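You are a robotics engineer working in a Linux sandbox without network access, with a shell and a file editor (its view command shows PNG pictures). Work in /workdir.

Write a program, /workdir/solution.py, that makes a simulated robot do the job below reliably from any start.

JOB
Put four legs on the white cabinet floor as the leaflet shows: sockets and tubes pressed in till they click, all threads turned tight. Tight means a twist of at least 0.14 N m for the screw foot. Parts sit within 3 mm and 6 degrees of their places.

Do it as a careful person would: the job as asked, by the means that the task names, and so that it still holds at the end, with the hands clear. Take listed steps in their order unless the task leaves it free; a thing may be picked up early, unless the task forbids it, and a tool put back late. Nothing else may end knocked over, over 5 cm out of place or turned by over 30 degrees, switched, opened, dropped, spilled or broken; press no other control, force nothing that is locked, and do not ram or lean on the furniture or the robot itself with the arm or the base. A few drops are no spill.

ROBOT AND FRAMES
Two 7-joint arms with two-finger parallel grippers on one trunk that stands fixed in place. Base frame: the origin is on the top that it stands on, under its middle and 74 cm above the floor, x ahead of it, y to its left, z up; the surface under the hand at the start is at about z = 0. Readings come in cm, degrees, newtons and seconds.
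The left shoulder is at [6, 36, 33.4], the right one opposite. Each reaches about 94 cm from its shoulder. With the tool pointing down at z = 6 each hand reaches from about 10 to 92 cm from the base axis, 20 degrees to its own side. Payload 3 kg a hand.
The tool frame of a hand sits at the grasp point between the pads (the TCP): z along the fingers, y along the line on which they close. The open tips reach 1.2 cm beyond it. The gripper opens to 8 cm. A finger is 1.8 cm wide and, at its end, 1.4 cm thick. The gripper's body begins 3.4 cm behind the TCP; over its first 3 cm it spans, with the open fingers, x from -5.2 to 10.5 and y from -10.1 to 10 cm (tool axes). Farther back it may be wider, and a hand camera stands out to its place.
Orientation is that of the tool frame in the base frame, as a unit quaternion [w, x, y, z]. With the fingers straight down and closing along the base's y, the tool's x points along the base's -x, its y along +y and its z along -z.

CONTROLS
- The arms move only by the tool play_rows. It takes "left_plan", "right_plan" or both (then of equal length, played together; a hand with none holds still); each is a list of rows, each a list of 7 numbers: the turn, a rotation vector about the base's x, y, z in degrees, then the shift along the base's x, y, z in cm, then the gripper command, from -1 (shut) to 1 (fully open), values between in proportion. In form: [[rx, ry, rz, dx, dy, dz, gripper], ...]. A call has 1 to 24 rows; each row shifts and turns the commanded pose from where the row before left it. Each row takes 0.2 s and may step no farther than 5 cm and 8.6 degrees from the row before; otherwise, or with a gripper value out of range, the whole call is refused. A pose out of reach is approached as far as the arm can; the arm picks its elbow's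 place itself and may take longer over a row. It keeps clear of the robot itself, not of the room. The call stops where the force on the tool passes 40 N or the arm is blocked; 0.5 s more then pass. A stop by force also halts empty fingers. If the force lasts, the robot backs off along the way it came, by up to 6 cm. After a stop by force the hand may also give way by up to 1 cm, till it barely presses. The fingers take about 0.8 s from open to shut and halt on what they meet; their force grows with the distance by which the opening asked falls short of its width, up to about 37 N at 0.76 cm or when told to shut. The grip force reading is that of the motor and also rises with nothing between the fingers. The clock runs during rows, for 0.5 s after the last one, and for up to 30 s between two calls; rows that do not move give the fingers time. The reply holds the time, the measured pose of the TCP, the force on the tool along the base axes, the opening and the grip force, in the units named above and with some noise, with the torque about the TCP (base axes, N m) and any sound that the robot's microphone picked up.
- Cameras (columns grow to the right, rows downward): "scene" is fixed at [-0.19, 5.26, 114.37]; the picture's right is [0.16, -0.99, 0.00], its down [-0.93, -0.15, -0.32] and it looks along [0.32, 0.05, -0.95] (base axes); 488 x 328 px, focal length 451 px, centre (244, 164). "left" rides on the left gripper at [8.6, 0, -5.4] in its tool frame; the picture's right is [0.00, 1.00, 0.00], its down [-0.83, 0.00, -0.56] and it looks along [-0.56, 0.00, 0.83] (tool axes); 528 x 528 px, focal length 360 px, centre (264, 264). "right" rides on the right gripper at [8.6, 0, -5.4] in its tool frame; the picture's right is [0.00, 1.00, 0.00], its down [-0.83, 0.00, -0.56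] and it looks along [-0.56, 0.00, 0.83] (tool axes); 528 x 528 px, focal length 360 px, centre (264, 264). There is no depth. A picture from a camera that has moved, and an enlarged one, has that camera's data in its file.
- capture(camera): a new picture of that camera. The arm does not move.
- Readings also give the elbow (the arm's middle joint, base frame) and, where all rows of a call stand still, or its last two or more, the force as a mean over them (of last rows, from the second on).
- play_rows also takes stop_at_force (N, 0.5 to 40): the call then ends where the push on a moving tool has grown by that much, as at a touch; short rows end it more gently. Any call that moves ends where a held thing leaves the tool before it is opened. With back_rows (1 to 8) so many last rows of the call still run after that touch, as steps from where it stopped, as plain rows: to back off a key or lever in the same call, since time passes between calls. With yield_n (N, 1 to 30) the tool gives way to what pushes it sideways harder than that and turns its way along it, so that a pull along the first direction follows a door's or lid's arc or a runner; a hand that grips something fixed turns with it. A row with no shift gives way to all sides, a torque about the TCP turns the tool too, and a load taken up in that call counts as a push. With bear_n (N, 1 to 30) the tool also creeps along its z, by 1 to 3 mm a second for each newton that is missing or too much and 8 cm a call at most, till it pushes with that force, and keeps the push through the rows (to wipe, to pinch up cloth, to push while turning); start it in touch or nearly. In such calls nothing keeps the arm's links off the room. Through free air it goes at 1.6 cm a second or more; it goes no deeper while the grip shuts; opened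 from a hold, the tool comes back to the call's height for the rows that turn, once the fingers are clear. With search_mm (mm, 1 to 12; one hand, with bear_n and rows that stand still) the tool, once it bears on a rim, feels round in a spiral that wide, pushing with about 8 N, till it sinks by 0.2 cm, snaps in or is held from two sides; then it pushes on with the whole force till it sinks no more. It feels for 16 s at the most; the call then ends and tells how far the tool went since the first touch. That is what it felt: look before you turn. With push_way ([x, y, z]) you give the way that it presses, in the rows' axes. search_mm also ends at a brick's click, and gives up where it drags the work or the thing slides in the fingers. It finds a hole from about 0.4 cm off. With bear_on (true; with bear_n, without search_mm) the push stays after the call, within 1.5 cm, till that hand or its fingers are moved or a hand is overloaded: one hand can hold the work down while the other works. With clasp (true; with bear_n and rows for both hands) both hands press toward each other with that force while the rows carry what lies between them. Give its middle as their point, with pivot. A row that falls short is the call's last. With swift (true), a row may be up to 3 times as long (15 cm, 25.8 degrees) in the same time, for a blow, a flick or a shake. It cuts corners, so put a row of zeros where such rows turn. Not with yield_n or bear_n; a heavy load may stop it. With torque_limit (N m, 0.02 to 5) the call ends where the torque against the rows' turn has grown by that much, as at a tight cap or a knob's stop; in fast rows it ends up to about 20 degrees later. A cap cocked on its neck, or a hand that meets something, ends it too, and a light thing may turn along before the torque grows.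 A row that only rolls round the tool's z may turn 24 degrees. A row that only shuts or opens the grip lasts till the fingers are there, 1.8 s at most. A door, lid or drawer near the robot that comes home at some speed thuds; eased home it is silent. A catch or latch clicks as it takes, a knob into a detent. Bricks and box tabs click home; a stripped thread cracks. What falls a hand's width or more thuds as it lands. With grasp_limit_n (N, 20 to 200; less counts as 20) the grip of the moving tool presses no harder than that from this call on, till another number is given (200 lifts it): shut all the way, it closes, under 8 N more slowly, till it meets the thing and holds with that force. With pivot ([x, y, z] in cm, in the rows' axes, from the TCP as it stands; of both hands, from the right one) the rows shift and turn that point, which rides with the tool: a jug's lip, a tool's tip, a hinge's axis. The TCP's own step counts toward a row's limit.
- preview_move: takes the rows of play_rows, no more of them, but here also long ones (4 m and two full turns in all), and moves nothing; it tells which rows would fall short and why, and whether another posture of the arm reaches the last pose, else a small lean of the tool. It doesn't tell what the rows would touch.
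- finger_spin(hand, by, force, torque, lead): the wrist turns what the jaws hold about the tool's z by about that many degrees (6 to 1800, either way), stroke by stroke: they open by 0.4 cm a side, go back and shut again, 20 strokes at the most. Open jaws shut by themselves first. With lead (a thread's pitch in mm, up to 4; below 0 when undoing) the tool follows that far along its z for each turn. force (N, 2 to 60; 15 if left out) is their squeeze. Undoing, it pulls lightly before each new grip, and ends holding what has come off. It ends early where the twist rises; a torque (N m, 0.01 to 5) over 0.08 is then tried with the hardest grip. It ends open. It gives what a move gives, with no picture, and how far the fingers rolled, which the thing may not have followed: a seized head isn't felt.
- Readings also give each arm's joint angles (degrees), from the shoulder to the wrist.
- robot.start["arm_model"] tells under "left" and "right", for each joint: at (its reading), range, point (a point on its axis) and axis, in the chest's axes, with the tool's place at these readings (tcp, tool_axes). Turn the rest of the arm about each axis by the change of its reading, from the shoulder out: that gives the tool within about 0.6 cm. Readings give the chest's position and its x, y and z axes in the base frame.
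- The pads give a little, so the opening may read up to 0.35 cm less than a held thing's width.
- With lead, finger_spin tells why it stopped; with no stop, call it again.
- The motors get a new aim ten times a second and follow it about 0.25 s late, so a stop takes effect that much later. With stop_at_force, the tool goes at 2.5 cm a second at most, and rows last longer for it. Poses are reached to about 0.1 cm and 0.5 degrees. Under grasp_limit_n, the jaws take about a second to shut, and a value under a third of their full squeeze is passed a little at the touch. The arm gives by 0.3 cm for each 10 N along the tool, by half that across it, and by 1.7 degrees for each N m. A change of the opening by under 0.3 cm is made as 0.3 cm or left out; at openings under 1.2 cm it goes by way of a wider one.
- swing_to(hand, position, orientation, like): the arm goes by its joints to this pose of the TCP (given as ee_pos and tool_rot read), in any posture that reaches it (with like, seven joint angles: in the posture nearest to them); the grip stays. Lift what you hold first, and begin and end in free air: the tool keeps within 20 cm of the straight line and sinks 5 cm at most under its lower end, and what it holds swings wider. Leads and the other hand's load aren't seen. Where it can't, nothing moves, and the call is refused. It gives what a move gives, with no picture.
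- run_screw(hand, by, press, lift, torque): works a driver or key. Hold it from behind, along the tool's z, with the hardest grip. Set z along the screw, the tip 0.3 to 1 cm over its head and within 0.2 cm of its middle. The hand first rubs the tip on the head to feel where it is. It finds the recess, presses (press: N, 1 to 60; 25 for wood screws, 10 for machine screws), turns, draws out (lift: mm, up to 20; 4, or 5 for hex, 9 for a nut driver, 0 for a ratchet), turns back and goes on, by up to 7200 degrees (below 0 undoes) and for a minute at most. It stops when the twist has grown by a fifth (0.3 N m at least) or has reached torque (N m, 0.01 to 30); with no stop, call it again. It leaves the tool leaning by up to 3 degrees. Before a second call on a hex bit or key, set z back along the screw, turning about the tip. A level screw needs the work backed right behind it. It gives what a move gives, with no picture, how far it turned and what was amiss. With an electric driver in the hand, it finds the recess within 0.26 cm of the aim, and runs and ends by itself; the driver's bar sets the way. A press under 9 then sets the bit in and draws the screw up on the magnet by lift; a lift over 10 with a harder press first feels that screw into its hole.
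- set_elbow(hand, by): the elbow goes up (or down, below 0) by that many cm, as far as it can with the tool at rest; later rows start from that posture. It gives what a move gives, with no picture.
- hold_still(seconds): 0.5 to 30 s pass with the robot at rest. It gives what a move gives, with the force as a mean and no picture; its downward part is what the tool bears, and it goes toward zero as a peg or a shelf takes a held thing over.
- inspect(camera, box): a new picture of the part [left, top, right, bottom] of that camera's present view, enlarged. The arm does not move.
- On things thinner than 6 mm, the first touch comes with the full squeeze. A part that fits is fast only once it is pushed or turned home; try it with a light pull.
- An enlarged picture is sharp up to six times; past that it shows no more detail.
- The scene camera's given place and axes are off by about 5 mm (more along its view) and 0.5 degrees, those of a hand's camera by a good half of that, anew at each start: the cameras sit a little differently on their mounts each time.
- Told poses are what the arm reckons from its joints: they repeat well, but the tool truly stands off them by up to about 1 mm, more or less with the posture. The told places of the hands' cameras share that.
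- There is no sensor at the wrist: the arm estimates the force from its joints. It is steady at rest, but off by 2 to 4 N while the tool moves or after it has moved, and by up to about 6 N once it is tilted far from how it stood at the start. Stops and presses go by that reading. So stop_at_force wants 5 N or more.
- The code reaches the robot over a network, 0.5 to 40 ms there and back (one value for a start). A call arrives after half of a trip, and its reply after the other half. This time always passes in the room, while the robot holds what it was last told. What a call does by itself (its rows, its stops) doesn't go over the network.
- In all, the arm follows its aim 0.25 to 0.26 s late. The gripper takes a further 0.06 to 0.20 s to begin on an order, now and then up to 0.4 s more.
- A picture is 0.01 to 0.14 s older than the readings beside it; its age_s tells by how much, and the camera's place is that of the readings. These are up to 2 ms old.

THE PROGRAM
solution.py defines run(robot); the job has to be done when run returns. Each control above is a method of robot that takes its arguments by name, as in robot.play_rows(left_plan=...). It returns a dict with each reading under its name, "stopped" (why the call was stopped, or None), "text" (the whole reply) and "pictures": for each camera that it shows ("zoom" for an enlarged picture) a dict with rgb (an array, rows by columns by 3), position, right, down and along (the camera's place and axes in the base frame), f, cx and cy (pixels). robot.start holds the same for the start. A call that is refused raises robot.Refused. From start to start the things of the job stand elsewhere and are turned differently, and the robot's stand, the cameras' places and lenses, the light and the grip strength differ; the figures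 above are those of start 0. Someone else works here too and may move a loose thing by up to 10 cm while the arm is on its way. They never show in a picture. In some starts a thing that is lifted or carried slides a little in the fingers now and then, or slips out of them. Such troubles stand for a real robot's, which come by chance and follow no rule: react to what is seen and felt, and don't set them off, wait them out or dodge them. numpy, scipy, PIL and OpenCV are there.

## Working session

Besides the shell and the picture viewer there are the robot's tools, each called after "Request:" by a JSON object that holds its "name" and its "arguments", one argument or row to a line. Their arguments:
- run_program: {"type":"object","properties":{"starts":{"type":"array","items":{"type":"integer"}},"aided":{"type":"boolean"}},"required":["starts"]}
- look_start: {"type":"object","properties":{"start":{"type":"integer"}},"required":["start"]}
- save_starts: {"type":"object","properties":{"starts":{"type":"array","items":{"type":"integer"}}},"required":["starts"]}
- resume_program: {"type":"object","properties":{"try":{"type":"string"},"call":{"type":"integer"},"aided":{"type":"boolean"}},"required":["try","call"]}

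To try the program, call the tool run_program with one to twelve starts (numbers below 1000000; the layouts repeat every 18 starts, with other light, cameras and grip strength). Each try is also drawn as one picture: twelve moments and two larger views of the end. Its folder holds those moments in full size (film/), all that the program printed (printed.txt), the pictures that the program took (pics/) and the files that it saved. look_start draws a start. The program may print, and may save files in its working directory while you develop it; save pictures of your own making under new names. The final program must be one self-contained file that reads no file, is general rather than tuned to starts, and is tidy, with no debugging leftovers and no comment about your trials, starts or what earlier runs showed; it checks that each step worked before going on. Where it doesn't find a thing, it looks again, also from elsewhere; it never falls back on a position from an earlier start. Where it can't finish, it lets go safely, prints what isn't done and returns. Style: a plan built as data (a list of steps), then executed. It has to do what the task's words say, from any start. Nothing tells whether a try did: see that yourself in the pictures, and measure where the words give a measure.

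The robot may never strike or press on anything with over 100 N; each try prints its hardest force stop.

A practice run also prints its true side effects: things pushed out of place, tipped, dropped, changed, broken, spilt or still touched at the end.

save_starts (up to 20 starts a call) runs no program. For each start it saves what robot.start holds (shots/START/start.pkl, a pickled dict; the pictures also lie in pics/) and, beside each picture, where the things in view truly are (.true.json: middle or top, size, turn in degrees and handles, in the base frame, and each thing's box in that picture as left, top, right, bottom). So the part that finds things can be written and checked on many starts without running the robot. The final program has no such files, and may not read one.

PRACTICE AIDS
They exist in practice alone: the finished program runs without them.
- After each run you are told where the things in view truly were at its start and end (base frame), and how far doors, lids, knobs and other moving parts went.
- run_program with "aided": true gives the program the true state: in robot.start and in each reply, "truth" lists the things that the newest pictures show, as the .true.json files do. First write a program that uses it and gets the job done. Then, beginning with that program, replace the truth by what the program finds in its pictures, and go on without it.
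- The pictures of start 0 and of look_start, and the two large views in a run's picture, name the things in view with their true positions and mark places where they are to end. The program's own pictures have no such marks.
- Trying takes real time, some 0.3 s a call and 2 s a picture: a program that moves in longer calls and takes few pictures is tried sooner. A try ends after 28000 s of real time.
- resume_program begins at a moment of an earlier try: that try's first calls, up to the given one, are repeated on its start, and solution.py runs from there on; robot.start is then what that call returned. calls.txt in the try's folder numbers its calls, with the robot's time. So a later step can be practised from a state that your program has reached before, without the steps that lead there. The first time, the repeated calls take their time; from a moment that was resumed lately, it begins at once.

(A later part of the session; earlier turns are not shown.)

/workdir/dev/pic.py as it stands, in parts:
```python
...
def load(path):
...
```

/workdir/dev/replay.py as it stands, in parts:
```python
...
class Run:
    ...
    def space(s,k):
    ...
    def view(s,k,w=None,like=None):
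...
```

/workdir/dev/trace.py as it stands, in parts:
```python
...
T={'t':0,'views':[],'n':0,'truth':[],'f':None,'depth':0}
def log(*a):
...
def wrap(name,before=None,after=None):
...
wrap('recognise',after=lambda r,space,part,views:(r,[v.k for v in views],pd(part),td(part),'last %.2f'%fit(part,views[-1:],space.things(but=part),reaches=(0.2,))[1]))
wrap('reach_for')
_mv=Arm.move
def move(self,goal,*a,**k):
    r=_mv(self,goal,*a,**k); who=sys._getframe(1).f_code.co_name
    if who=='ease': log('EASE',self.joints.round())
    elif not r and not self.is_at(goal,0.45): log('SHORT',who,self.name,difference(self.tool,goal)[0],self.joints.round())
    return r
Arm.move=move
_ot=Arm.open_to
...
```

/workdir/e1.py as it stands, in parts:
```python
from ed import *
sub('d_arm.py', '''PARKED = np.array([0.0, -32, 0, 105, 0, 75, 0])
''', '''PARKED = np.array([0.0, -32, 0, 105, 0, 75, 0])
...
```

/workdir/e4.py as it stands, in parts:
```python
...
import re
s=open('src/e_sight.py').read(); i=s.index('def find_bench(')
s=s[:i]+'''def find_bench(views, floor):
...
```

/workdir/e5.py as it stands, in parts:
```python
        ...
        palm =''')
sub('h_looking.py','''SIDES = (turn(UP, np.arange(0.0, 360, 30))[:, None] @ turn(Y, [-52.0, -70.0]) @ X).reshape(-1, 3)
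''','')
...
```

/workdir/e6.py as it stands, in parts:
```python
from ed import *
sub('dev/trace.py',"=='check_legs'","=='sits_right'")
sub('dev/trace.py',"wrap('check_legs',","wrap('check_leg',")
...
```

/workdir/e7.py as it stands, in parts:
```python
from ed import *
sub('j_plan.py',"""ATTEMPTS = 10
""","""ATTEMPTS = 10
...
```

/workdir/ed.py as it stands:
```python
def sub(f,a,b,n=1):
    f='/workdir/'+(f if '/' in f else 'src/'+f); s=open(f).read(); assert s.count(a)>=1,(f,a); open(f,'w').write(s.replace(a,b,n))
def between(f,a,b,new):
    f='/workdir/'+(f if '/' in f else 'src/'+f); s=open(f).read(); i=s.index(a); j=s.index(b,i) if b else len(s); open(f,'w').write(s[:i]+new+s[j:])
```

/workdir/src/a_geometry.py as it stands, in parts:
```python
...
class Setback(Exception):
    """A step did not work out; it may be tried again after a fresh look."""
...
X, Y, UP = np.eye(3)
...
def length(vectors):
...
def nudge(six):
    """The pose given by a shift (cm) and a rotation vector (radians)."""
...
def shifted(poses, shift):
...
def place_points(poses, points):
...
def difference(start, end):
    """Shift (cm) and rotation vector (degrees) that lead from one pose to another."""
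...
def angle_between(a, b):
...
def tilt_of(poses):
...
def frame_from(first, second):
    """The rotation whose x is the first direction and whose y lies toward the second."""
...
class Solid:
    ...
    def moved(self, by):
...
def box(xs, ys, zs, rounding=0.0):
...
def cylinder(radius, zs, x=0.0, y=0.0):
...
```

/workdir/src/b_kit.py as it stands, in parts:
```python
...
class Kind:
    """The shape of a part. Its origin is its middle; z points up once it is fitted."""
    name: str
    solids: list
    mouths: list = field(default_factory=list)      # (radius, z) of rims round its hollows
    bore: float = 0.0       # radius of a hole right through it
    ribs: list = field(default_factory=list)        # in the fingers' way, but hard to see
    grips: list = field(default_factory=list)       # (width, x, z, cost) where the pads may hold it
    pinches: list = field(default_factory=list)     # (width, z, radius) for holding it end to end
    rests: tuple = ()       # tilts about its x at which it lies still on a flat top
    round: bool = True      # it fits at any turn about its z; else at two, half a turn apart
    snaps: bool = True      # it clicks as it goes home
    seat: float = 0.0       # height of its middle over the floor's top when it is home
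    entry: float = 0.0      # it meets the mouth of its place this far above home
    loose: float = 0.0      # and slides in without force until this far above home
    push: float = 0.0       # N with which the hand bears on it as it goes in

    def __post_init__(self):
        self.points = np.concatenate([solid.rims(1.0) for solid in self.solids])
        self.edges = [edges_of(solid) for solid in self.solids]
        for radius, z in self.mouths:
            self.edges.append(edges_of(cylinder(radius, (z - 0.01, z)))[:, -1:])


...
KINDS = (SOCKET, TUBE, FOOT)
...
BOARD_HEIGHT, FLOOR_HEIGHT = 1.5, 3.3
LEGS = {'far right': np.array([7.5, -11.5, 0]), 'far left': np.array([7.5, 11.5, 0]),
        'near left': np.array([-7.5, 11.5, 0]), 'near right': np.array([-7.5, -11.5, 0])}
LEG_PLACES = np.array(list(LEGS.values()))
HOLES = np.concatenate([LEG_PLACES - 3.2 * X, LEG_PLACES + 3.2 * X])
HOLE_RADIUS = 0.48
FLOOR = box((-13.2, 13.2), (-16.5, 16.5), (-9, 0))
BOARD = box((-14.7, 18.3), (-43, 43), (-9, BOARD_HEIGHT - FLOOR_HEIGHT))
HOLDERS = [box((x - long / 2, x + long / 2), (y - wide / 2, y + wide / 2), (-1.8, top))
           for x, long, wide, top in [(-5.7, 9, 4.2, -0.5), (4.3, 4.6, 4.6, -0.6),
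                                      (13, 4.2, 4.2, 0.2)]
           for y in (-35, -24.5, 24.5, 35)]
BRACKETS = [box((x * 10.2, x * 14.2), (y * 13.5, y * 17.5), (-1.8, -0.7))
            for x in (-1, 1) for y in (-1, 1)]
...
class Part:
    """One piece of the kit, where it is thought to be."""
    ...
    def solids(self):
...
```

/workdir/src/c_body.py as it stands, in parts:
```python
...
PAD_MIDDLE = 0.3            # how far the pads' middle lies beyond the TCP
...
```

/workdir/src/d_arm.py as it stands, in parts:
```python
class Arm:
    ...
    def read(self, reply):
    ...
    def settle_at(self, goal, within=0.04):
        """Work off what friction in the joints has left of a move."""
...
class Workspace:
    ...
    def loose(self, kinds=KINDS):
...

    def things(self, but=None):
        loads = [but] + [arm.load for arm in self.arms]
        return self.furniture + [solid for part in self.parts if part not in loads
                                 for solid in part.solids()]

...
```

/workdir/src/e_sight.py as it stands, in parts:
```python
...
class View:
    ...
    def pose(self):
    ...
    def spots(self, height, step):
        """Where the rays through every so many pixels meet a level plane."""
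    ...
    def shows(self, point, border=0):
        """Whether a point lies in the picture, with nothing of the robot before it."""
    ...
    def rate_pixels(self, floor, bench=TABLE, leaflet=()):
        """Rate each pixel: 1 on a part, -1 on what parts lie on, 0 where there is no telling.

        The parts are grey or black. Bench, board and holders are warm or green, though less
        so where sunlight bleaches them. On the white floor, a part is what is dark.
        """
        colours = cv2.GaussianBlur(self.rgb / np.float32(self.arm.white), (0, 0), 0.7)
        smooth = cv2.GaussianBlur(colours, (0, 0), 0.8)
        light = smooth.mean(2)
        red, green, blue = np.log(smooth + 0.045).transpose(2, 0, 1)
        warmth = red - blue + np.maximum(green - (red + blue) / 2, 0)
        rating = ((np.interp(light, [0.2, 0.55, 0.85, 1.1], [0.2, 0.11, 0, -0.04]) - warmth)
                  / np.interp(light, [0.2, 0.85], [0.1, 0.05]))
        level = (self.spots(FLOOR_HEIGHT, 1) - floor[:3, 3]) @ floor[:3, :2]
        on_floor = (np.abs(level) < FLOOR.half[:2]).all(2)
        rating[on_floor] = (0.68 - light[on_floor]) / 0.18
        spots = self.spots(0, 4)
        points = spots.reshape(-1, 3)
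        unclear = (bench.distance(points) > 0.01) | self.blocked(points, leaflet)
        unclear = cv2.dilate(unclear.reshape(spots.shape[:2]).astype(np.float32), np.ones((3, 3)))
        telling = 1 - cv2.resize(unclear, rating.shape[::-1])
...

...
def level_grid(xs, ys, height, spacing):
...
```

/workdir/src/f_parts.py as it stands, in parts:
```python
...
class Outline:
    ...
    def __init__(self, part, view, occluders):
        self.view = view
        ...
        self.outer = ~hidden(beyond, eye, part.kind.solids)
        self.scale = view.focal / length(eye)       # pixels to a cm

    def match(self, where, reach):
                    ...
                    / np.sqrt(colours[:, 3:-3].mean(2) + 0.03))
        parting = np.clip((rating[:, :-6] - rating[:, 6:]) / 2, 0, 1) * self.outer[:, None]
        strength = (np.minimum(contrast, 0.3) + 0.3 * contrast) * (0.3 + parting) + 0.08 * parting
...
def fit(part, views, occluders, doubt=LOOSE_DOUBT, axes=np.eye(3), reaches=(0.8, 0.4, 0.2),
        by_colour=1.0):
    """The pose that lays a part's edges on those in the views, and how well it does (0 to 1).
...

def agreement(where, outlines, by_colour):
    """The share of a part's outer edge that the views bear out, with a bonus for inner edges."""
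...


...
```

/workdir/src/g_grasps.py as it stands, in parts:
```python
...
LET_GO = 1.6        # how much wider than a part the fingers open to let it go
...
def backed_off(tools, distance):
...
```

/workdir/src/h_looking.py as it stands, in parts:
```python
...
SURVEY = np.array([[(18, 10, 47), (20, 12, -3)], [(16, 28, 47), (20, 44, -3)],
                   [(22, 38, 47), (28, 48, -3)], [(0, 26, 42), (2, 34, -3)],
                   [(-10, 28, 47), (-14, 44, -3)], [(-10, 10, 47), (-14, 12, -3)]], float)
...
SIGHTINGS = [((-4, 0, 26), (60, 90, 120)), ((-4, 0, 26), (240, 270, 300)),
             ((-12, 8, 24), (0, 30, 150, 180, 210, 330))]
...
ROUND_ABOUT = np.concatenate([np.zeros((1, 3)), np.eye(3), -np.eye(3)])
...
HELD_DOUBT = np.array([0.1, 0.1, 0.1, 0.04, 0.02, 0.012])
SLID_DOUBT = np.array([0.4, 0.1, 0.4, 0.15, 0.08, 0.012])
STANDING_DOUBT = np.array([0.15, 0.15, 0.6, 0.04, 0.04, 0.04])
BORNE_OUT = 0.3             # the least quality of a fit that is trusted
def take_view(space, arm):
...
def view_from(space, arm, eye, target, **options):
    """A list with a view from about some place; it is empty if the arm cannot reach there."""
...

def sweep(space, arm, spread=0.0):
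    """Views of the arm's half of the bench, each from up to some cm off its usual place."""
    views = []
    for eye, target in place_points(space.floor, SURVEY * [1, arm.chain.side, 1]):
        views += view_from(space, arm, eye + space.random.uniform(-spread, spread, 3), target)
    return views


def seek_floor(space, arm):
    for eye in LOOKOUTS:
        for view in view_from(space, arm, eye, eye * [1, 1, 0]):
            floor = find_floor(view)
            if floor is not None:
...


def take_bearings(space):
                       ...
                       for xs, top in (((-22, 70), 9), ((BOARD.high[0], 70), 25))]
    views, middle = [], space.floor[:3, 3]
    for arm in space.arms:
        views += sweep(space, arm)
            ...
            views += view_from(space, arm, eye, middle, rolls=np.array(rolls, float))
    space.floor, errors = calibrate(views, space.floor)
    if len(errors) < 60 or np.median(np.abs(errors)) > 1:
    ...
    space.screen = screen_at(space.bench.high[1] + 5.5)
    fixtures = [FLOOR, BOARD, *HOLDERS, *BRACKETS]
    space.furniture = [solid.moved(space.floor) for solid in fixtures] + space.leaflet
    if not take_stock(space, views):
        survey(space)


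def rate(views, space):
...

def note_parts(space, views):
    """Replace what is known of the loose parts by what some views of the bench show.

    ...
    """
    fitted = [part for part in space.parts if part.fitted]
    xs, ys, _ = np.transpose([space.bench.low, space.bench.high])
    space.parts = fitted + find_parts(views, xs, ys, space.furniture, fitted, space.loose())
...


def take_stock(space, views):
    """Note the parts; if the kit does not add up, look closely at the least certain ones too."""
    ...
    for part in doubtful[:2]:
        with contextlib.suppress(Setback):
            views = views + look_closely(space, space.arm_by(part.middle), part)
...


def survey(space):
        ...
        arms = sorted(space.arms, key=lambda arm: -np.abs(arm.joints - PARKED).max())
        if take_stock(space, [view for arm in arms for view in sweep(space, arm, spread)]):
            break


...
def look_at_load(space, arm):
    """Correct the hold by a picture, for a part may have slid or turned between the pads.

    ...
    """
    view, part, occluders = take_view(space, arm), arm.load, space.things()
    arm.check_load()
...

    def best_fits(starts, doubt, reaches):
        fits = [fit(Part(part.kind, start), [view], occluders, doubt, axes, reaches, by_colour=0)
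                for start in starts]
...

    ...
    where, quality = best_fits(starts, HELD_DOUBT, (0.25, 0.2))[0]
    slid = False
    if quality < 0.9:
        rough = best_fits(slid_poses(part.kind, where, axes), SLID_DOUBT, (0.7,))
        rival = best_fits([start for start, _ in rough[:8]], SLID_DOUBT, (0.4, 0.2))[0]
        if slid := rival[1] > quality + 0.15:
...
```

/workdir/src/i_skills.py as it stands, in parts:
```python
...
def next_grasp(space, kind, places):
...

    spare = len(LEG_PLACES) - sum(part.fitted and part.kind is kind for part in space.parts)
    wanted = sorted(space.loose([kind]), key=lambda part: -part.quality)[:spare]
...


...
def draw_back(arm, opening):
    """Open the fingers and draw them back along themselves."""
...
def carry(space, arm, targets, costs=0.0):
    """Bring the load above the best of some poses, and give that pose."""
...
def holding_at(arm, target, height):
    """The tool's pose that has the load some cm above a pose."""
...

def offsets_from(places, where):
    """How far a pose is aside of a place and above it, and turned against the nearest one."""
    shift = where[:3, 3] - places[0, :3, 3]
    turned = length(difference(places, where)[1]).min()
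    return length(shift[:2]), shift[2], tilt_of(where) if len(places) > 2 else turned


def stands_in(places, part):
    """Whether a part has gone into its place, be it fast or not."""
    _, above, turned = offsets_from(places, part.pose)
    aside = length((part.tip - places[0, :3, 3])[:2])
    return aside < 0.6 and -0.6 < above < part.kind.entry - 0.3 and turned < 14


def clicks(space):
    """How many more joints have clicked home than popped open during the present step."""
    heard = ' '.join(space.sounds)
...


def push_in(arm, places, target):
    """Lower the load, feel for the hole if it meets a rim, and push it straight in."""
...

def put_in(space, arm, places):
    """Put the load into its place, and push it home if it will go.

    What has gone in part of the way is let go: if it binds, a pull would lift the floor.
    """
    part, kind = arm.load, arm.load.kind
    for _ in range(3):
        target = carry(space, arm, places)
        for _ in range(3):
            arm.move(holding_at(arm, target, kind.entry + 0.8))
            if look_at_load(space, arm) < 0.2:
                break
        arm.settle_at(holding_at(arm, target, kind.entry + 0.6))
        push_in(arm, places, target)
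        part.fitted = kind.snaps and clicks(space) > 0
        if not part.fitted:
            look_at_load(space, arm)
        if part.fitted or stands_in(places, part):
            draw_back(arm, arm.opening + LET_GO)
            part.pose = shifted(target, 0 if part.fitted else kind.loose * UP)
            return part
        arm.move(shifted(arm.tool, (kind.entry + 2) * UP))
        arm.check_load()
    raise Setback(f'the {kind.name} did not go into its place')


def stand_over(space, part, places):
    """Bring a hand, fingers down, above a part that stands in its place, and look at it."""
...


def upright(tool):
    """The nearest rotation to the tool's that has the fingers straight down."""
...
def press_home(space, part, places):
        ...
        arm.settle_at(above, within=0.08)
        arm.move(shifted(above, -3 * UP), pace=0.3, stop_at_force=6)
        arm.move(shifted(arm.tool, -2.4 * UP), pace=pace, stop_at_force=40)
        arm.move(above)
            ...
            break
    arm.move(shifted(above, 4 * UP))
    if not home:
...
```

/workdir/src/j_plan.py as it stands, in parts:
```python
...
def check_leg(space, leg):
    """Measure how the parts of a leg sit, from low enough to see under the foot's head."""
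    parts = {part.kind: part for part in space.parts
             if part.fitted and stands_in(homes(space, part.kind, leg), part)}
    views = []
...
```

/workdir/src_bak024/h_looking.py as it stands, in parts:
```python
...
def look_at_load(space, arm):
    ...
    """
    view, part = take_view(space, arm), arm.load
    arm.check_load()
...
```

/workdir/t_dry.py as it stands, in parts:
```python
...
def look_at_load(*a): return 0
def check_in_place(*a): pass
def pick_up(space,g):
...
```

View /workdir/pics/m1.png

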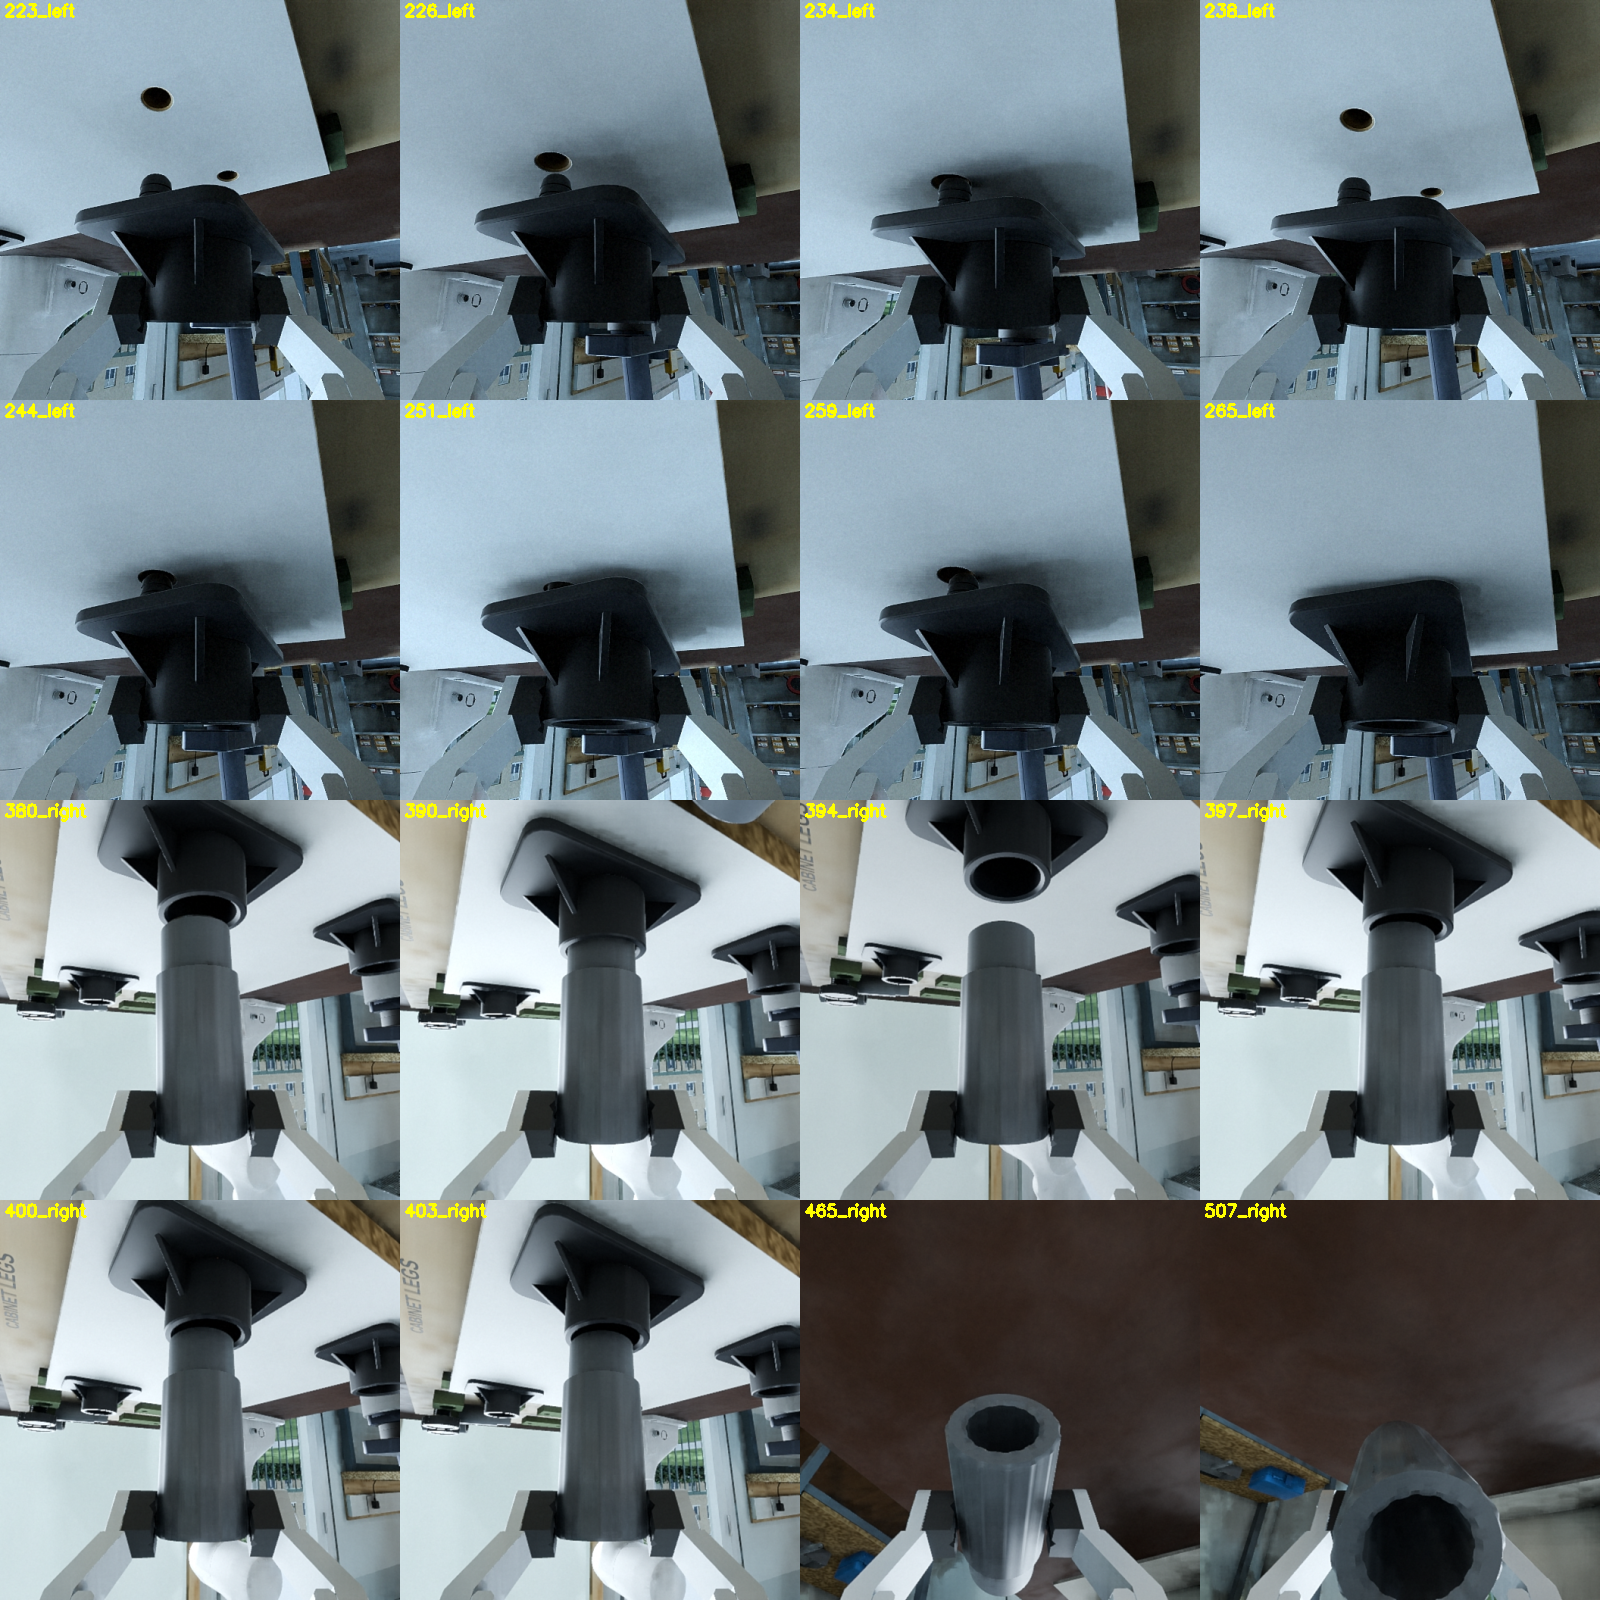

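```bash
cd /workdir && cp -r src src_bak042 && cat > e8.py <<'EOF'
from ed import *
# sight
sub('e_sight.py',"level = (self.spots(FLOOR_HEIGHT, 1) - floor[:3, 3])","level = (self.spots(floor[2, 3], 1) - floor[:3, 3])")
sub('f_parts.py','''def agreement(where''','''def best_fits(kind, views, occluders, starts, doubt, reaches, axes=np.eye(3)):
    """Fits by edges alone from each of some starts, the best first."""
    fits = [fit(Part(kind, start), views, occluders, doubt, axes, reaches, by_colour=0)
            for start in starts]
    return sorted(fits, key=lambda found: -found[1])


def agreement(where''')
between('h_looking.py','''
    def best_fits(starts''','''    slid = False''','''    fits = functools.partial(best_fits, part.kind, [view], space.things(), axes=axes)
    starts = shifted(arm.tool @ arm.gripped, 0.18 * ROUND_ABOUT @ axes.T)
    where, quality = fits(starts, HELD_DOUBT, (0.25, 0.2))[0]
''')
sub('h_looking.py',"view, part, occluders = take_view(space, arm), arm.load, space.things()","view, part = take_view(space, arm), arm.load")
sub('h_looking.py',"rough = best_fits(slid","rough = fits(slid")
sub('h_looking.py',"rival = best_fits([start","rival = fits([start")
sub('h_looking.py','''STANDING_DOUBT =''','''FLOOR_DOUBT = np.array([2.0, 2.0, 0.5, 0.04, 0.04, 0.05])
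STANDING_DOUBT =''')
between('h_looking.py','def sweep(','def seek_floor','''def sweep(space, arm, spread=0.0):
    """Views of the arm's half of the bench, up to some cm off the usual ones, and of the floor."""
    views, middle, side = [], space.floor[:3, 3], [1, arm.chain.side, 1]
    for eye, target in place_points(space.floor, SURVEY * side):
        views += view_from(space, arm, eye + space.random.uniform(-spread, spread, 3), target)
    for eye, rolls in SIGHTINGS:
        eye = middle + np.multiply(eye, side)
        views += view_from(space, arm, eye, middle, rolls=np.array(rolls, float))
    return views


''')
between('h_looking.py','    views, middle = [], space.floor[:3, 3]\n','    space.floor, errors','''    views = [view for arm in space.arms for view in sweep(space, arm)]
''')
between('h_looking.py','    fixtures = [FLOOR','    if not take_stock','''    place_floor(space, space.floor)
''')
sub('h_looking.py','''def note_parts(''','''def place_floor(space, floor):
    """Take the floor to lie in some pose, with what is fitted to it; the board stays level."""
    for part in space.fitted():
        part.pose = floor @ np.linalg.inv(space.floor) @ part.pose
    level = pose((*floor[:2, 3], FLOOR_HEIGHT), frame_from(UP, floor[:3, 0])[:, [1, 2, 0]])
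    board = [solid.moved(level) for solid in (BOARD, *HOLDERS, *BRACKETS)]
    space.floor, space.furniture = floor, [FLOOR.moved(floor), *board, *space.leaflet]


def assembly(space):
    """The floor's face with its holes and with what is fitted to it, as one shape."""
    face = box(*np.outer(FLOOR.half[:2], (-1, 1)), (-0.01, 0))
    holes = [cylinder(HOLE_RADIUS, (-0.01, 0), x, y) for x, y, _ in HOLES]
    legs = [solid.moved(pose((part.middle - space.floor[:3, 3]) @ space.floor[:3, :3]))
            for part in space.fitted() for solid in part.kind.solids[:2]]
    return Kind('floor', [face, *holes, *legs], round=False)


def follow_floor(space, views):
    """Keep track of the floor, for a part that binds in it may have lifted or dragged it."""
    showing = [view for view in views if view.shows(space.floor[:3, 3])]
    occluders = [solid for part in space.loose() for solid in part.solids()]
    fits = functools.partial(best_fits, assembly(space), showing, occluders, doubt=FLOOR_DOUBT)
    starts = shifted(space.floor, level_grid((-4, 5), (-4, 5), 0, 2).reshape(-1, 3))
    starts = [start for start, _ in fits(starts, reaches=(1.2,))[:3]]
    floor, quality = fits([space.floor, *starts], reaches=(1.2, 0.6, 0.3))[0]
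    if quality > 2 * BORNE_OUT and length(place_points(floor - space.floor, HOLES)).max() > 0.4:
        place_floor(space, floor)
        rate(views, space)


def note_parts(''')
sub('h_looking.py',"    fitted = [part for part in space.parts if part.fitted]\n","    fitted = space.fitted()\n")
sub('d_arm.py','''    def things(self''','''    def fitted(self, kinds=KINDS):
        return [part for part in self.parts if part.kind in kinds and part.fitted]

    def things(self''')
sub('h_looking.py','''        if take_stock(space, [view for arm in arms for view in sweep(space, arm, spread)]):
''','''        views = [view for arm in arms for view in sweep(space, arm, spread)]
        follow_floor(space, views)
        if take_stock(space, views):
''')
sub('i_skills.py',"len(LEG_PLACES) - sum(part.fitted and part.kind is kind for part in space.parts)","len(LEGS) - len(space.fitted([kind]))")
sub('j_plan.py','''for part in space.parts
             if part.fitted and stands_in(''','''for part in space.fitted()
             if stands_in(''')
EOF
python e8.py && awk 'length>100' src/*.py; cat > t_floor2.py <<'EOF'
exec(open('/workdir/dev/replay.py').read())
np.set_printoptions(suppress=True,precision=2,linewidth=200)
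rng=np.random.default_rng(0)
_bf=best_fits
def best_fits(*a,**k):
    global LAST
    LAST=_bf(*a,**k); return LAST
def trial(w,views,perturb):
    true=w.floor.copy()
    if perturb:
        six=rng.uniform(-1,1,6)*[3.5,3.5,1.0,.05,.05,.06]
        place_floor(w,true@nudge(six)); rate(views,w)
    t0=time.time(); before=w.floor; follow_floor(w,views)
    e=place_points(LAST[0][0]-true,HOLES)
    print('   %s n%d q%.2f others %s err xy %.2f z %.2f %s %.1fs'%('P' if perturb else ' ',sum(v.shows(true[:3,3]) for v in views),LAST[0][1],np.array([q for _,q in LAST[1:]]),length(e[:,:2]).max(),np.abs(e[:,2]).max(),'moved' if w.floor is not before else '',time.time()-t0),flush=True)
    place_floor(w,true)
for name in sys.argv[1:]:
    r=Run(name); print(name)
    for l in open(r.path+'/log.txt'):
        if 'note_parts -> views' in l:
            ks=eval(l.split('views')[1]); w=r.space(ks[-1])
            if len(w.furniture)<5: w=r.space(ks[-1]+1)
            views=[r.view(k,w)[1] for k in ks]
            print('  fitted',len(w.fitted()))
            trial(w,views,False); trial(w,views,True)
EOF
export OMP_NUM_THREADS=1; (python t_floor2.py 041_start23{0,1,2,3,4,5} > a.txt 2>&1 &  python t_floor2.py 041_start23{6,7,8,9} 041_start24{0,1} > b.txt 2>&1; wait); cat a.txt b.txt
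```

```text
041_start230
  fitted 0
     n10 q0.78 others [0.78 0.49 0.49] err xy 0.05 z 0.17  3.4s
   P n10 q0.86 others [0.4  0.37 0.35] err xy 0.06 z 0.08 moved 4.9s
  fitted 8
     n3 q1.06 others [1.06 0.63 0.6 ] err xy 0.15 z 0.35  2.5s
   P n3 q0.62 others [0.55 0.55 0.44] err xy 1.26 z 1.28 moved 3.1s
  fitted 10
     n4 q1.08 others [1.08 0.56 0.51] err xy 0.07 z 0.21  3.5s
   P n4 q1.30 others [1.3  0.6  0.36] err xy 0.05 z 0.02 moved 4.7s
041_start231
  fitted 0
     n10 q0.74 others [0.74 0.48 0.47] err xy 0.07 z 0.18  3.2s
   P n10 q0.79 others [0.79 0.52 0.35] err xy 0.09 z 0.15 moved 4.1s
041_start232
  fitted 0
     n11 q0.68 others [0.68 0.41 0.41] err xy 0.06 z 0.11  3.5s
   P n11 q0.68 others [0.43 0.35 0.31] err xy 0.08 z 0.10 moved 4.2s
041_start233
  fitted 0
     n10 q0.83 others [0.83 0.54 0.54] err xy 0.07 z 0.13  3.3s
   P n10 q0.86 others [0.86 0.86 0.57] err xy 0.06 z 0.11 moved 4.4s
041_start234
  fitted 0
     n11 q0.61 others [0.61 0.37 0.36] err xy 0.05 z 0.20  3.4s
   P n11 q0.59 others [0.38 0.33 0.31] err xy 0.11 z 0.21  3.3s
041_start235
  fitted 0
     n11 q0.71 others [0.71 0.44 0.44] err xy 0.03 z 0.13  3.6s
   P n11 q0.78 others [0.78 0.78 0.38] err xy 0.06 z 0.04 moved 4.4s
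041_start236
  fitted 0
     n10 q0.75 others [0.75 0.49 0.46] err xy 0.06 z 0.15  3.5s
   P n10 q0.80 others [0.77 0.34 0.31] err xy 0.04 z 0.08 moved 4.7s
  fitted 6
     n4 q1.21 others [1.21 0.67 0.54] err xy 0.10 z 0.19  3.1s
   P n4 q0.56 others [0.44 0.44 0.38] err xy 1.30 z 1.52  3.1s
  fitted 7
     n4 q1.30 others [1.3  0.72 0.59] err xy 0.07 z 0.14  3.4s
   P n4 q1.35 others [1.35 0.58 0.2 ] err xy 0.05 z 0.08 moved 3.8s
041_start237
  fitted 0
     n10 q0.78 others [0.78 0.51 0.49] err xy 0.06 z 0.12  3.2s
   P n10 q0.82 others [0.82 0.53 0.35] err xy 0.07 z 0.08 moved 4.1s
041_start238
  fitted 0
     n10 q0.74 others [0.74 0.46 0.46] err xy 0.08 z 0.17  3.3s
   P n10 q0.74 others [0.44 0.44 0.41] err xy 0.15 z 0.23 moved 4.3s
041_start239
  fitted 0
     n10 q0.74 others [0.74 0.48 0.46] err xy 0.07 z 0.11  3.3s
   P n10 q0.77 others [0.77 0.68 0.5 ] err xy 0.08 z 0.13 moved 4.3s
041_start240
  fitted 0
     n10 q0.79 others [0.79 0.48 0.48] err xy 0.06 z 0.17  3.2s
   P n10 q0.78 others [0.78 0.46 0.42] err xy 0.07 z 0.14 moved 4.2s
041_start241
  fitted 0
     n10 q0.68 others [0.68 0.41 0.4 ] err xy 0.12 z 0.22  3.3s
   P n10 q0.75 others [0.75 0.75 0.37] err xy 0.11 z 0.13 moved 4.4s
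  fitted 7
     n4 q0.89 others [0.89 0.59 0.46] err xy 0.14 z 0.38 moved 3.5s
   P n4 q1.05 others [1.04 0.6  0.25] err xy 0.10 z 0.33 moved 3.5s
  fitted 7
     n3 q0.84 others [0.84 0.53 0.53] err xy 0.14 z 0.35  2.3s
   P n3 q1.02 others [0.36 0.33 0.33] err xy 0.10 z 0.11 moved 2.9s
```

```bash
cd /workdir && cat > e9.py <<'EOF'
from ed import *
between('h_looking.py',"    starts = [start for start, _ in fits(starts, reaches=(1.2,))","        place_floor(space, floor)","""    for reaches, count in (((1.2,), 6), ((1.2, 0.6), 3), ((0.6, 0.3), 2)):
        starts = [start for start, _ in fits(starts, reaches=reaches)[:count]]
    floor, quality = fits([space.floor, *starts], reaches=(0.3, 0.2))[0]
    if quality > 2 * BORNE_OUT and length(place_points(floor - space.floor, HOLES)).max() > 0.4:
""")
EOF
python e9.py; export OMP_NUM_THREADS=1; (python t_floor2.py 041_start23{0,1,2,3,4,5} > a.txt 2>&1 &  python t_floor2.py 041_start23{6,7,8,9} 041_start24{0,1} > b.txt 2>&1; wait); cat a.txt b.txt | grep -v fitted
```

```text
041_start230
     n10 q0.79 others [0.79 0.5 ] err xy 0.05 z 0.14  3.9s
   P n10 q0.86 others [0.86 0.4 ] err xy 0.06 z 0.07 moved 5.2s
     n3 q1.07 others [1.06 0.63] err xy 0.17 z 0.41 moved 3.6s
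   P n3 q1.23 others [0.65 0.52] err xy 0.12 z 0.12 moved 3.8s
     n4 q1.08 others [1.08 0.56] err xy 0.07 z 0.21  4.3s
   P n4 q1.30 others [1.3  0.36] err xy 0.05 z 0.03 moved 5.5s
041_start231
     n10 q0.74 others [0.74 0.74] err xy 0.07 z 0.18  3.8s
   P n10 q0.79 others [0.79 0.33] err xy 0.09 z 0.15 moved 4.6s
041_start232
     n11 q0.68 others [0.68 0.42] err xy 0.06 z 0.10  4.1s
   P n11 q0.68 others [0.44 0.25] err xy 0.08 z 0.08 moved 4.7s
041_start233
     n10 q0.83 others [0.83 0.54] err xy 0.07 z 0.14  4.0s
   P n10 q0.86 others [0.86 0.27] err xy 0.06 z 0.10 moved 5.1s
041_start234
     n11 q0.61 others [0.61 0.61] err xy 0.05 z 0.20  4.2s
   P n11 q0.59 others [0.59 0.3 ] err xy 0.10 z 0.17  4.0s
041_start235
     n11 q0.71 others [0.71 0.44] err xy 0.03 z 0.14  4.3s
   P n11 q0.78 others [0.78 0.19] err xy 0.05 z 0.04 moved 5.1s
041_start236
     n10 q0.75 others [0.75 0.75] err xy 0.05 z 0.15  4.1s
   P n10 q0.80 others [0.8  0.34] err xy 0.04 z 0.07 moved 5.1s
     n4 q1.21 others [1.21 0.67] err xy 0.11 z 0.20  3.5s
   P n4 q0.56 others [0.52 0.47] err xy 1.39 z 1.75  3.3s
     n4 q1.30 others [1.3  0.72] err xy 0.07 z 0.13  3.9s
   P n4 q1.35 others [1.35 0.24] err xy 0.05 z 0.09 moved 4.6s
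041_start237
     n10 q0.78 others [0.78 0.51] err xy 0.07 z 0.12  4.3s
   P n10 q0.82 others [0.82 0.35] err xy 0.07 z 0.07 moved 4.8s
041_start238
     n10 q0.75 others [0.75 0.75] err xy 0.11 z 0.16  3.8s
   P n10 q0.81 others [0.81 0.33] err xy 0.10 z 0.13 moved 4.9s
041_start239
     n10 q0.74 others [0.74 0.74] err xy 0.07 z 0.11  4.0s
   P n10 q0.79 others [0.78 0.31] err xy 0.08 z 0.10 moved 4.8s
041_start240
     n10 q0.79 others [0.79 0.79] err xy 0.06 z 0.16  4.1s
   P n10 q0.78 others [0.78 0.47] err xy 0.07 z 0.13 moved 4.9s
041_start241
     n10 q0.68 others [0.68 0.68] err xy 0.13 z 0.22  3.8s
   P n10 q0.75 others [0.75 0.17] err xy 0.11 z 0.13 moved 4.8s
     n4 q0.88 others [0.87 0.59] err xy 0.20 z 0.56 moved 4.0s
   P n4 q1.04 others [1.04 0.23] err xy 0.10 z 0.41 moved 4.0s
     n3 q0.84 others [0.84 0.53] err xy 0.17 z 0.42 moved 3.3s
   P n3 q1.09 others [0.59 0.31] err xy 0.09 z 0.17 moved 3.5s
```

```bash
cd /workdir && sed -e 's/^    t0=time.time(); before/    for v in views: v.rating=0*v.rating\n    t0=time.time(); before/' -e 's/trial(w,views,False); trial(w,views,True)/trial(w,views,False)/' t_floor2.py > t_floor3.py; export OMP_NUM_THREADS=1; (python t_floor3.py 041_start23{0,1,2,3,4,5} > a.txt 2>&1 &  python t_floor3.py 041_start23{6,7,8,9} 041_start24{0,1} > b.txt 2>&1; wait); cat a.txt b.txt | grep -v fitted
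```

```text
041_start230
     n10 q0.89 others [0.89 0.56] err xy 0.04 z 0.10  4.2s
     n3 q1.27 others [1.27 0.7 ] err xy 0.08 z 0.15  3.0s
     n4 q1.26 others [1.26 0.62] err xy 0.06 z 0.11  4.3s
041_start231
     n10 q0.79 others [0.79 0.79] err xy 0.06 z 0.14  3.7s
041_start232
     n11 q0.71 others [0.71 0.41] err xy 0.06 z 0.07  4.1s
041_start233
     n10 q0.88 others [0.88 0.58] err xy 0.04 z 0.07  3.7s
041_start234
     n11 q0.65 others [0.65 0.38] err xy 0.04 z 0.14  3.9s
041_start235
     n11 q0.78 others [0.78 0.47] err xy 0.03 z 0.07  4.1s
041_start236
     n10 q0.80 others [0.8 0.8] err xy 0.03 z 0.09  4.3s
     n4 q1.40 others [1.4  0.72] err xy 0.07 z 0.12  3.7s
     n4 q1.42 others [1.42 0.73] err xy 0.05 z 0.09  4.2s
041_start237
     n10 q0.83 others [0.83 0.53] err xy 0.03 z 0.06  3.7s
041_start238
     n10 q0.82 others [0.82 0.82] err xy 0.06 z 0.13  3.7s
041_start239
     n10 q0.80 others [0.8 0.8] err xy 0.05 z 0.06  3.6s
041_start240
     n10 q0.85 others [0.85 0.85] err xy 0.03 z 0.10  3.7s
041_start241
     n10 q0.76 others [0.76 0.76] err xy 0.08 z 0.14  3.9s
     n4 q1.02 others [1.01 0.62] err xy 0.10 z 0.25  3.4s
     n3 q0.96 others [0.96 0.55] err xy 0.07 z 0.20  2.7s
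```

```bash
cd /workdir && cat > e10.py <<'EOF'
from ed import *
sub('b_kit.py',"    snaps: bool = True ","    dark: bool = True       # its colour tells it from what it lies on\n    snaps: bool = True ")
sub('f_parts.py',"        self.scale = view.focal","        self.dark = self.outer & part.kind.dark\n        self.scale = view.focal")
sub('f_parts.py',"/ 2, 0, 1) * self.outer[:, None]","/ 2, 0, 1) * self.dark[:, None]")
sub('h_looking.py',"*legs], round=False)","*legs], round=False, dark=False)")
sub('h_looking.py',"""    if quality > 2 * BORNE_OUT and length(place_points(floor - space.floor, HOLES)).max() > 0.4:
""","""    moved = length(place_points(floor - space.floor, HOLES)).max()
    if quality > BORNE_OUT + 0.2 and moved > 0.4:
""")
# fitting
between('i_skills.py','def offsets_from','def clicks','''def offsets_from(places, where):
    """How far a pose is aside of a place and above it, and turned against the nearest one."""
    shift = (where[:3, 3] - places[0, :3, 3]) @ places[0, :3, :3]
    tilted = angle_between(where[:3, 2], places[0, :3, 2])
    turned = length(difference(places, where)[1]).min()
    return length(shift[:2]), shift[2], tilted if len(places) > 2 else turned


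def stands_in(places, part, leeway=1.0):
    """Whether a part has gone into its place, be it fast or not."""
    _, above, turned = offsets_from(places, part.pose)
    aside = offsets_from(places, pose(part.tip))[0]
    return above < part.kind.entry - 0.3 and max(aside / 0.6, -above / 0.6, turned / 14) < leeway


''')
between('i_skills.py','def put_in(','def stand_over','''def put_in(space, arm, places):
    """Put the load into its place, and push it home if it will go.

    What may have gone in part of the way is let go: if it binds, a pull would lift the floor.
    """
    part, kind, target = arm.load, arm.load.kind, carry(space, arm, places)
    for _ in range(3):
        arm.move(holding_at(arm, target, kind.entry + 0.8))
        if look_at_load(space, arm) < 0.2:
            break
    arm.settle_at(holding_at(arm, target, kind.entry + 0.6))
    push_in(arm, places, target)
    part.fitted = kind.snaps and clicks(space) > 0
    if not part.fitted:
        with contextlib.suppress(Unrecognised):
            look_at_load(space, arm)
        if not stands_in(places, part, leeway=2):
            arm.move(shifted(arm.tool, (kind.entry + 2) * UP))
            raise Setback(f'the {kind.name} did not go into its place')
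    draw_back(arm, arm.opening + LET_GO)
    part.pose = shifted(target, 0 if part.fitted else kind.loose * UP)
    return part


''')
EOF
python e10.py; grep -n "Setback(f'the {part.kind.name} was not recognised in" -B3 -A3 src/h_looking.py; grep -n "upright" src/*.py
```

```text
234-        if slid := rival[1] > quality + 0.15:
235-            where, quality = rival
236-    if quality < BORNE_OUT:
237:        raise Setback(f'the {part.kind.name} was not recognised in the fingers')
238-    # The jaws centre what they hold, and short of a slide the grasp tells as much as the picture.
239-    shift, rotation = difference(arm.gripped, np.linalg.inv(arm.tool) @ where)
240-    share = 1 if slid else 0.6
src/a_geometry.py:102:    """A box with rounded upright edges; fully rounded, it is a cylinder."""
src/d_arm.py:326:        upright = frame_from(target - eyes, X + 0.1 * Y)[:, None, :, [1, 2, 0]]
src/d_arm.py:327:        tools = pose(eyes[:, None], upright @ turn(UP, rolls)) @ np.linalg.inv(CAMERA_MOUNT)
src/f_parts.py:154:    On the board the holders may bear it up a little, as they do with an upright part.
src/g_grasps.py:127:    It is best laid as nearly upright as may be, with room for a hand beyond its top. Once it
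src/g_grasps.py:128:    lies in the open, laying it down no more upright than it was gains little.
src/i_skills.py:169:    # A tilted part would bind, so it is set upright over the spot that its tip has found.
src/i_skills.py:217:def upright(tool):
src/i_skills.py:232:    above = pose(places[0, :3, 3] + (rim + 3.5) * UP, upright(arm.tool))
src/i_skills.py:262:        goal = pose(places[0, :3, 3] + (head + PAD_MIDDLE + above) * UP, upright(arm.tool))
```

```bash
cd /workdir && cat > e11.py <<'EOF'
from ed import *
sub('i_skills.py','suppress(Unrecognised)','suppress(Setback)')
between('i_skills.py','def upright(','def check_in_place','''def in_line(place, height, tool):
    """The tool's pose some cm up a place's axis, fingers down it, rolled about as it is now."""
    axis = place[:3, 2]
    return pose(place[:3, 3] + height * axis, frame_from(-axis, tool[:3, 0])[:, [1, 2, 0]])


''')
sub('i_skills.py',"above = pose(places[0, :3, 3] + (rim + 3.5) * UP, upright(arm.tool))","above = in_line(places[0], rim + 3.5, arm.tool)")
sub('i_skills.py',"goal = pose(places[0, :3, 3] + (head + PAD_MIDDLE + above) * UP, upright(arm.tool))","goal = in_line(places[0], head + PAD_MIDDLE + above, arm.tool)")
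sub('i_skills.py',"arm.move(shifted(above, -3 * UP), pace=0.3","arm.move(backed_off(above, -3), pace=0.3")
sub('i_skills.py',"arm.move(shifted(arm.tool, -2.4 * UP), pace=pace","arm.move(backed_off(arm.tool, -2.4), pace=pace")
sub('i_skills.py',"arm.move(shifted(above, 4 * UP))","arm.move(backed_off(above, 4))")
sub('dev/trace.py',"wrap('reach_for')","""wrap('reach_for')
_bf=best_fits
def best_fits(*a,**k):
    T['fits']=_bf(*a,**k); return T['fits']
_ff=follow_floor
def follow_floor(space,views):
    before=space.floor; _ff(space,views); P,q=T['fits'][0]; e=place_points(P-before,HOLES)
    log('FLOOR','MOVED'*(space.floor is not before),'q',np.array([q for _,q in T['fits']]),'xy %.2f z %.2f'%(length(e[:,:2]).max(),np.abs(e[:,2]).max()),'at',P[:3,3],'tilt %.1f'%tilt_of(P),'legs',place_points(P,LEG_PLACES).tolist() and ' '.join(map(str,place_points(P,LEG_PLACES))))""")
EOF
python e11.py; awk 'length>100' src/*.py; export OMP_NUM_THREADS=1; cat t_dry.py | head -60; (python t_floor2.py 041_start23{0,1,2,3,4,5} > a.txt 2>&1 &  python t_floor2.py 041_start23{6,7,8,9} 041_start24{0,1} > b.txt 2>&1; wait); cat a.txt b.txt | grep -v fitted
```

```text
import build; exec(build.lib()); exec(open('dev/data.py').read())
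N=dict(hops=0,ease=0)
def swing(self,q):
    self.trail.append(self.joints); N['hops']+=1; setq(self,q); return True
def setq(a,q):
    a.joints=q; a.tool=a.chain.forward(q)[0]
    if a.load: a.load.pose=a.tool@a.hold
def move(self,goal,**k):
    if sys._getframe(1).f_code.co_name=='ease': N['ease']+=1
    path,miss=self.chain.follow(self.joints[None],goal[None]); setq(self,path[0,-1])
def open_to(self,wd): self.opening=wd
Arm.swing=swing; Arm.move=move; Arm.open_to=open_to
class V: pass
def take_view(space,arm): v=V(); v.eye=(arm.tool@CAMERA_MOUNT)[:3,3]; return v
def recognise(*a): return True
def look_at_load(*a): return 0
def check_in_place(*a): pass
def pick_up(space,g):
    a=g.arm; a.move(g.part.pose@g.tool); a.opening=g.width; a.load,a.hold=g.part,g.hold; a.move(shifted(a.tool,LIFT*UP))
    if g.cost>7 or not g.fitting: print('   ',g.part.kind.name,g.part.middle.round(),g.arm.name,gdesc(g),'' if g.fitting else 'ASIDE',flush=True)
    N['cost']=N.get('cost',0)+g.cost
def put_in(space,arm,places):
    part=arm.load; t=carry(space,arm,places); arm.move(holding_at(arm,t,0)); draw_back(arm,arm.opening+LET_GO); part.pose=t; part.fitted=part.kind is not FOOT; return part
def fasten(space,part,places):
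    a=stand_over(space,part,places); part.fitted=True; N['screw']=N.get('screw','')+a.name[0]
def shove(space,g):
    print('    SHOVE',g.part.kind.name,g.part.middle.round(),g.arm.name,'cost',round(g.cost,1),g.stroke.round(1),flush=True)
    a=g.arm; s=g.part.pose@g.tool; a.move(s); a.move(shifted(s,g.stroke)); a.move(backed_off(a.tool,STAND_OFF)); g.part.pose=shifted(g.part.pose,g.stroke)
_cg=choose_grasp
def choose_grasp(space,parts,kind,places):
    g=_cg(space,parts,kind,places)
    if g and g.stroke is not None:
        for a in space.arms:
            for p in parts:
                h=plan_grasp(space,a,p,*resting_places(space,a,p),SKEWS,False)
                print('      alt',a.name,h and (round(h.cost,1),gdesc(h)))
    return g
for i in sys.argv[1:]:
    path=DATA[int(i)]; w=world(path); print(i,path[-18:-9],w.floor[:2,3].round(),flush=True); t0=time.time(); N.clear(); N.update(hops=0,ease=0)
    try:
        for a in w.arms: n=len(sweep(w,a)); N['views']=N.get('views',0)+n
        for kind in KINDS:
            for leg in LEGS.values():
                for attempt in range(3):
                    try: fit_part(w,kind,leg,fasten); break
                    except Setback as e: print('   SETBACK',kind.name,leg,e); free_hands(w)
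        for name,leg in LEGS.items(): 
            tube=[p for p in w.parts if p.kind is TUBE and stands_in(homes(w,TUBE,leg),p)][0]
            print('    check',[(round(90-angle_between(v.eye-tube.middle,UP)),round(np.degrees(np.arctan2(*(v.eye-tube.middle)[1::-1])))) for v in itertools.islice(views_round(w,w.arm_by(leg),tube,(44,52)),4)])
        withdraw(w)
    except Setback as e: print('   FAIL',e)
    print('   ',{k:round(v,1) if not isinstance(v,str) else v for k,v in N.items()},'%.0fs'%(time.time()-t0),flush=True)
041_start230
     n10 q0.89 others [0.89 0.56] err xy 0.04 z 0.10  3.9s
   P n10 q0.89 others [0.89 0.22] err xy 0.03 z 0.11 moved 5.3s
     n3 q1.27 others [1.27 0.7 ] err xy 0.08 z 0.15  3.1s
   P n3 q1.27 others [0.66 0.25] err xy 0.08 z 0.15 moved 3.5s
     n4 q1.26 others [1.26 0.62] err xy 0.06 z 0.11  4.3s
   P n4 q1.28 others [1.28 0.08] err xy 0.03 z 0.09 moved 6.0s
041_start231
     n10 q0.79 others [0.79 0.79] err xy 0.06 z 0.14  4.2s
   P n10 q0.79 others [0.79 0.3 ] err xy 0.06 z 0.14 moved 5.1s
041_start232
     n11 q0.71 others [0.71 0.41] err xy 0.06 z 0.07  4.5s
   P n11 q0.70 others [0.7  0.12] err xy 0.07 z 0.09 moved 5.0s
041_start233
     n10 q0.88 others [0.88 0.58] err xy 0.04 z 0.07  3.9s
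   P n10 q0.88 others [0.88 0.21] err xy 0.02 z 0.08 moved 5.0s
041_start234
     n11 q0.65 others [0.65 0.38] err xy 0.04 z 0.14  4.1s
   P n11 q0.64 others [0.49 0.32] err xy 0.07 z 0.13 moved 4.7s
041_start235
     n11 q0.78 others [0.78 0.47] err xy 0.03 z 0.07  4.3s
   P n11 q0.78 others [0.78 0.15] err xy 0.04 z 0.06 moved 5.0s
041_start236
     n10 q0.80 others [0.8 0.8] err xy 0.03 z 0.09  4.0s
   P n10 q0.80 others [0.8  0.15] err xy 0.03 z 0.09 moved 5.2s
     n4 q1.40 others [1.4  0.72] err xy 0.07 z 0.12  3.8s
   P n4 q1.32 others [0.64 0.2 ] err xy 0.07 z 0.10 moved 4.0s
     n4 q1.42 others [1.42 0.73] err xy 0.05 z 0.09  4.2s
   P n4 q1.34 others [1.34 0.09] err xy 0.05 z 0.08 moved 4.5s
041_start237
     n10 q0.83 others [0.83 0.53] err xy 0.03 z 0.06  4.0s
   P n10 q0.83 others [0.83 0.3 ] err xy 0.03 z 0.06 moved 4.9s
041_start238
     n10 q0.82 others [0.82 0.82] err xy 0.06 z 0.13  4.1s
   P n10 q0.82 others [0.43 0.15] err xy 0.06 z 0.13 moved 5.0s
041_start239
     n10 q0.80 others [0.8 0.8] err xy 0.05 z 0.06  3.9s
   P n10 q0.80 others [0.8 0.2] err xy 0.05 z 0.06 moved 4.7s
041_start240
     n10 q0.85 others [0.85 0.85] err xy 0.03 z 0.10  3.8s
   P n10 q0.85 others [0.85 0.49] err xy 0.03 z 0.10 moved 4.6s
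041_start241
     n10 q0.76 others [0.76 0.76] err xy 0.08 z 0.14  3.9s
   P n10 q0.76 others [0.76 0.13] err xy 0.08 z 0.14 moved 5.0s
     n4 q1.02 others [1.01 0.62] err xy 0.10 z 0.25  3.6s
   P n4 q1.02 others [1.02 0.04] err xy 0.10 z 0.25 moved 4.2s
     n3 q0.96 others [0.96 0.55] err xy 0.07 z 0.20  2.9s
   P n3 q0.96 others [0.48 0.14] err xy 0.07 z 0.20 moved 3.5s
```

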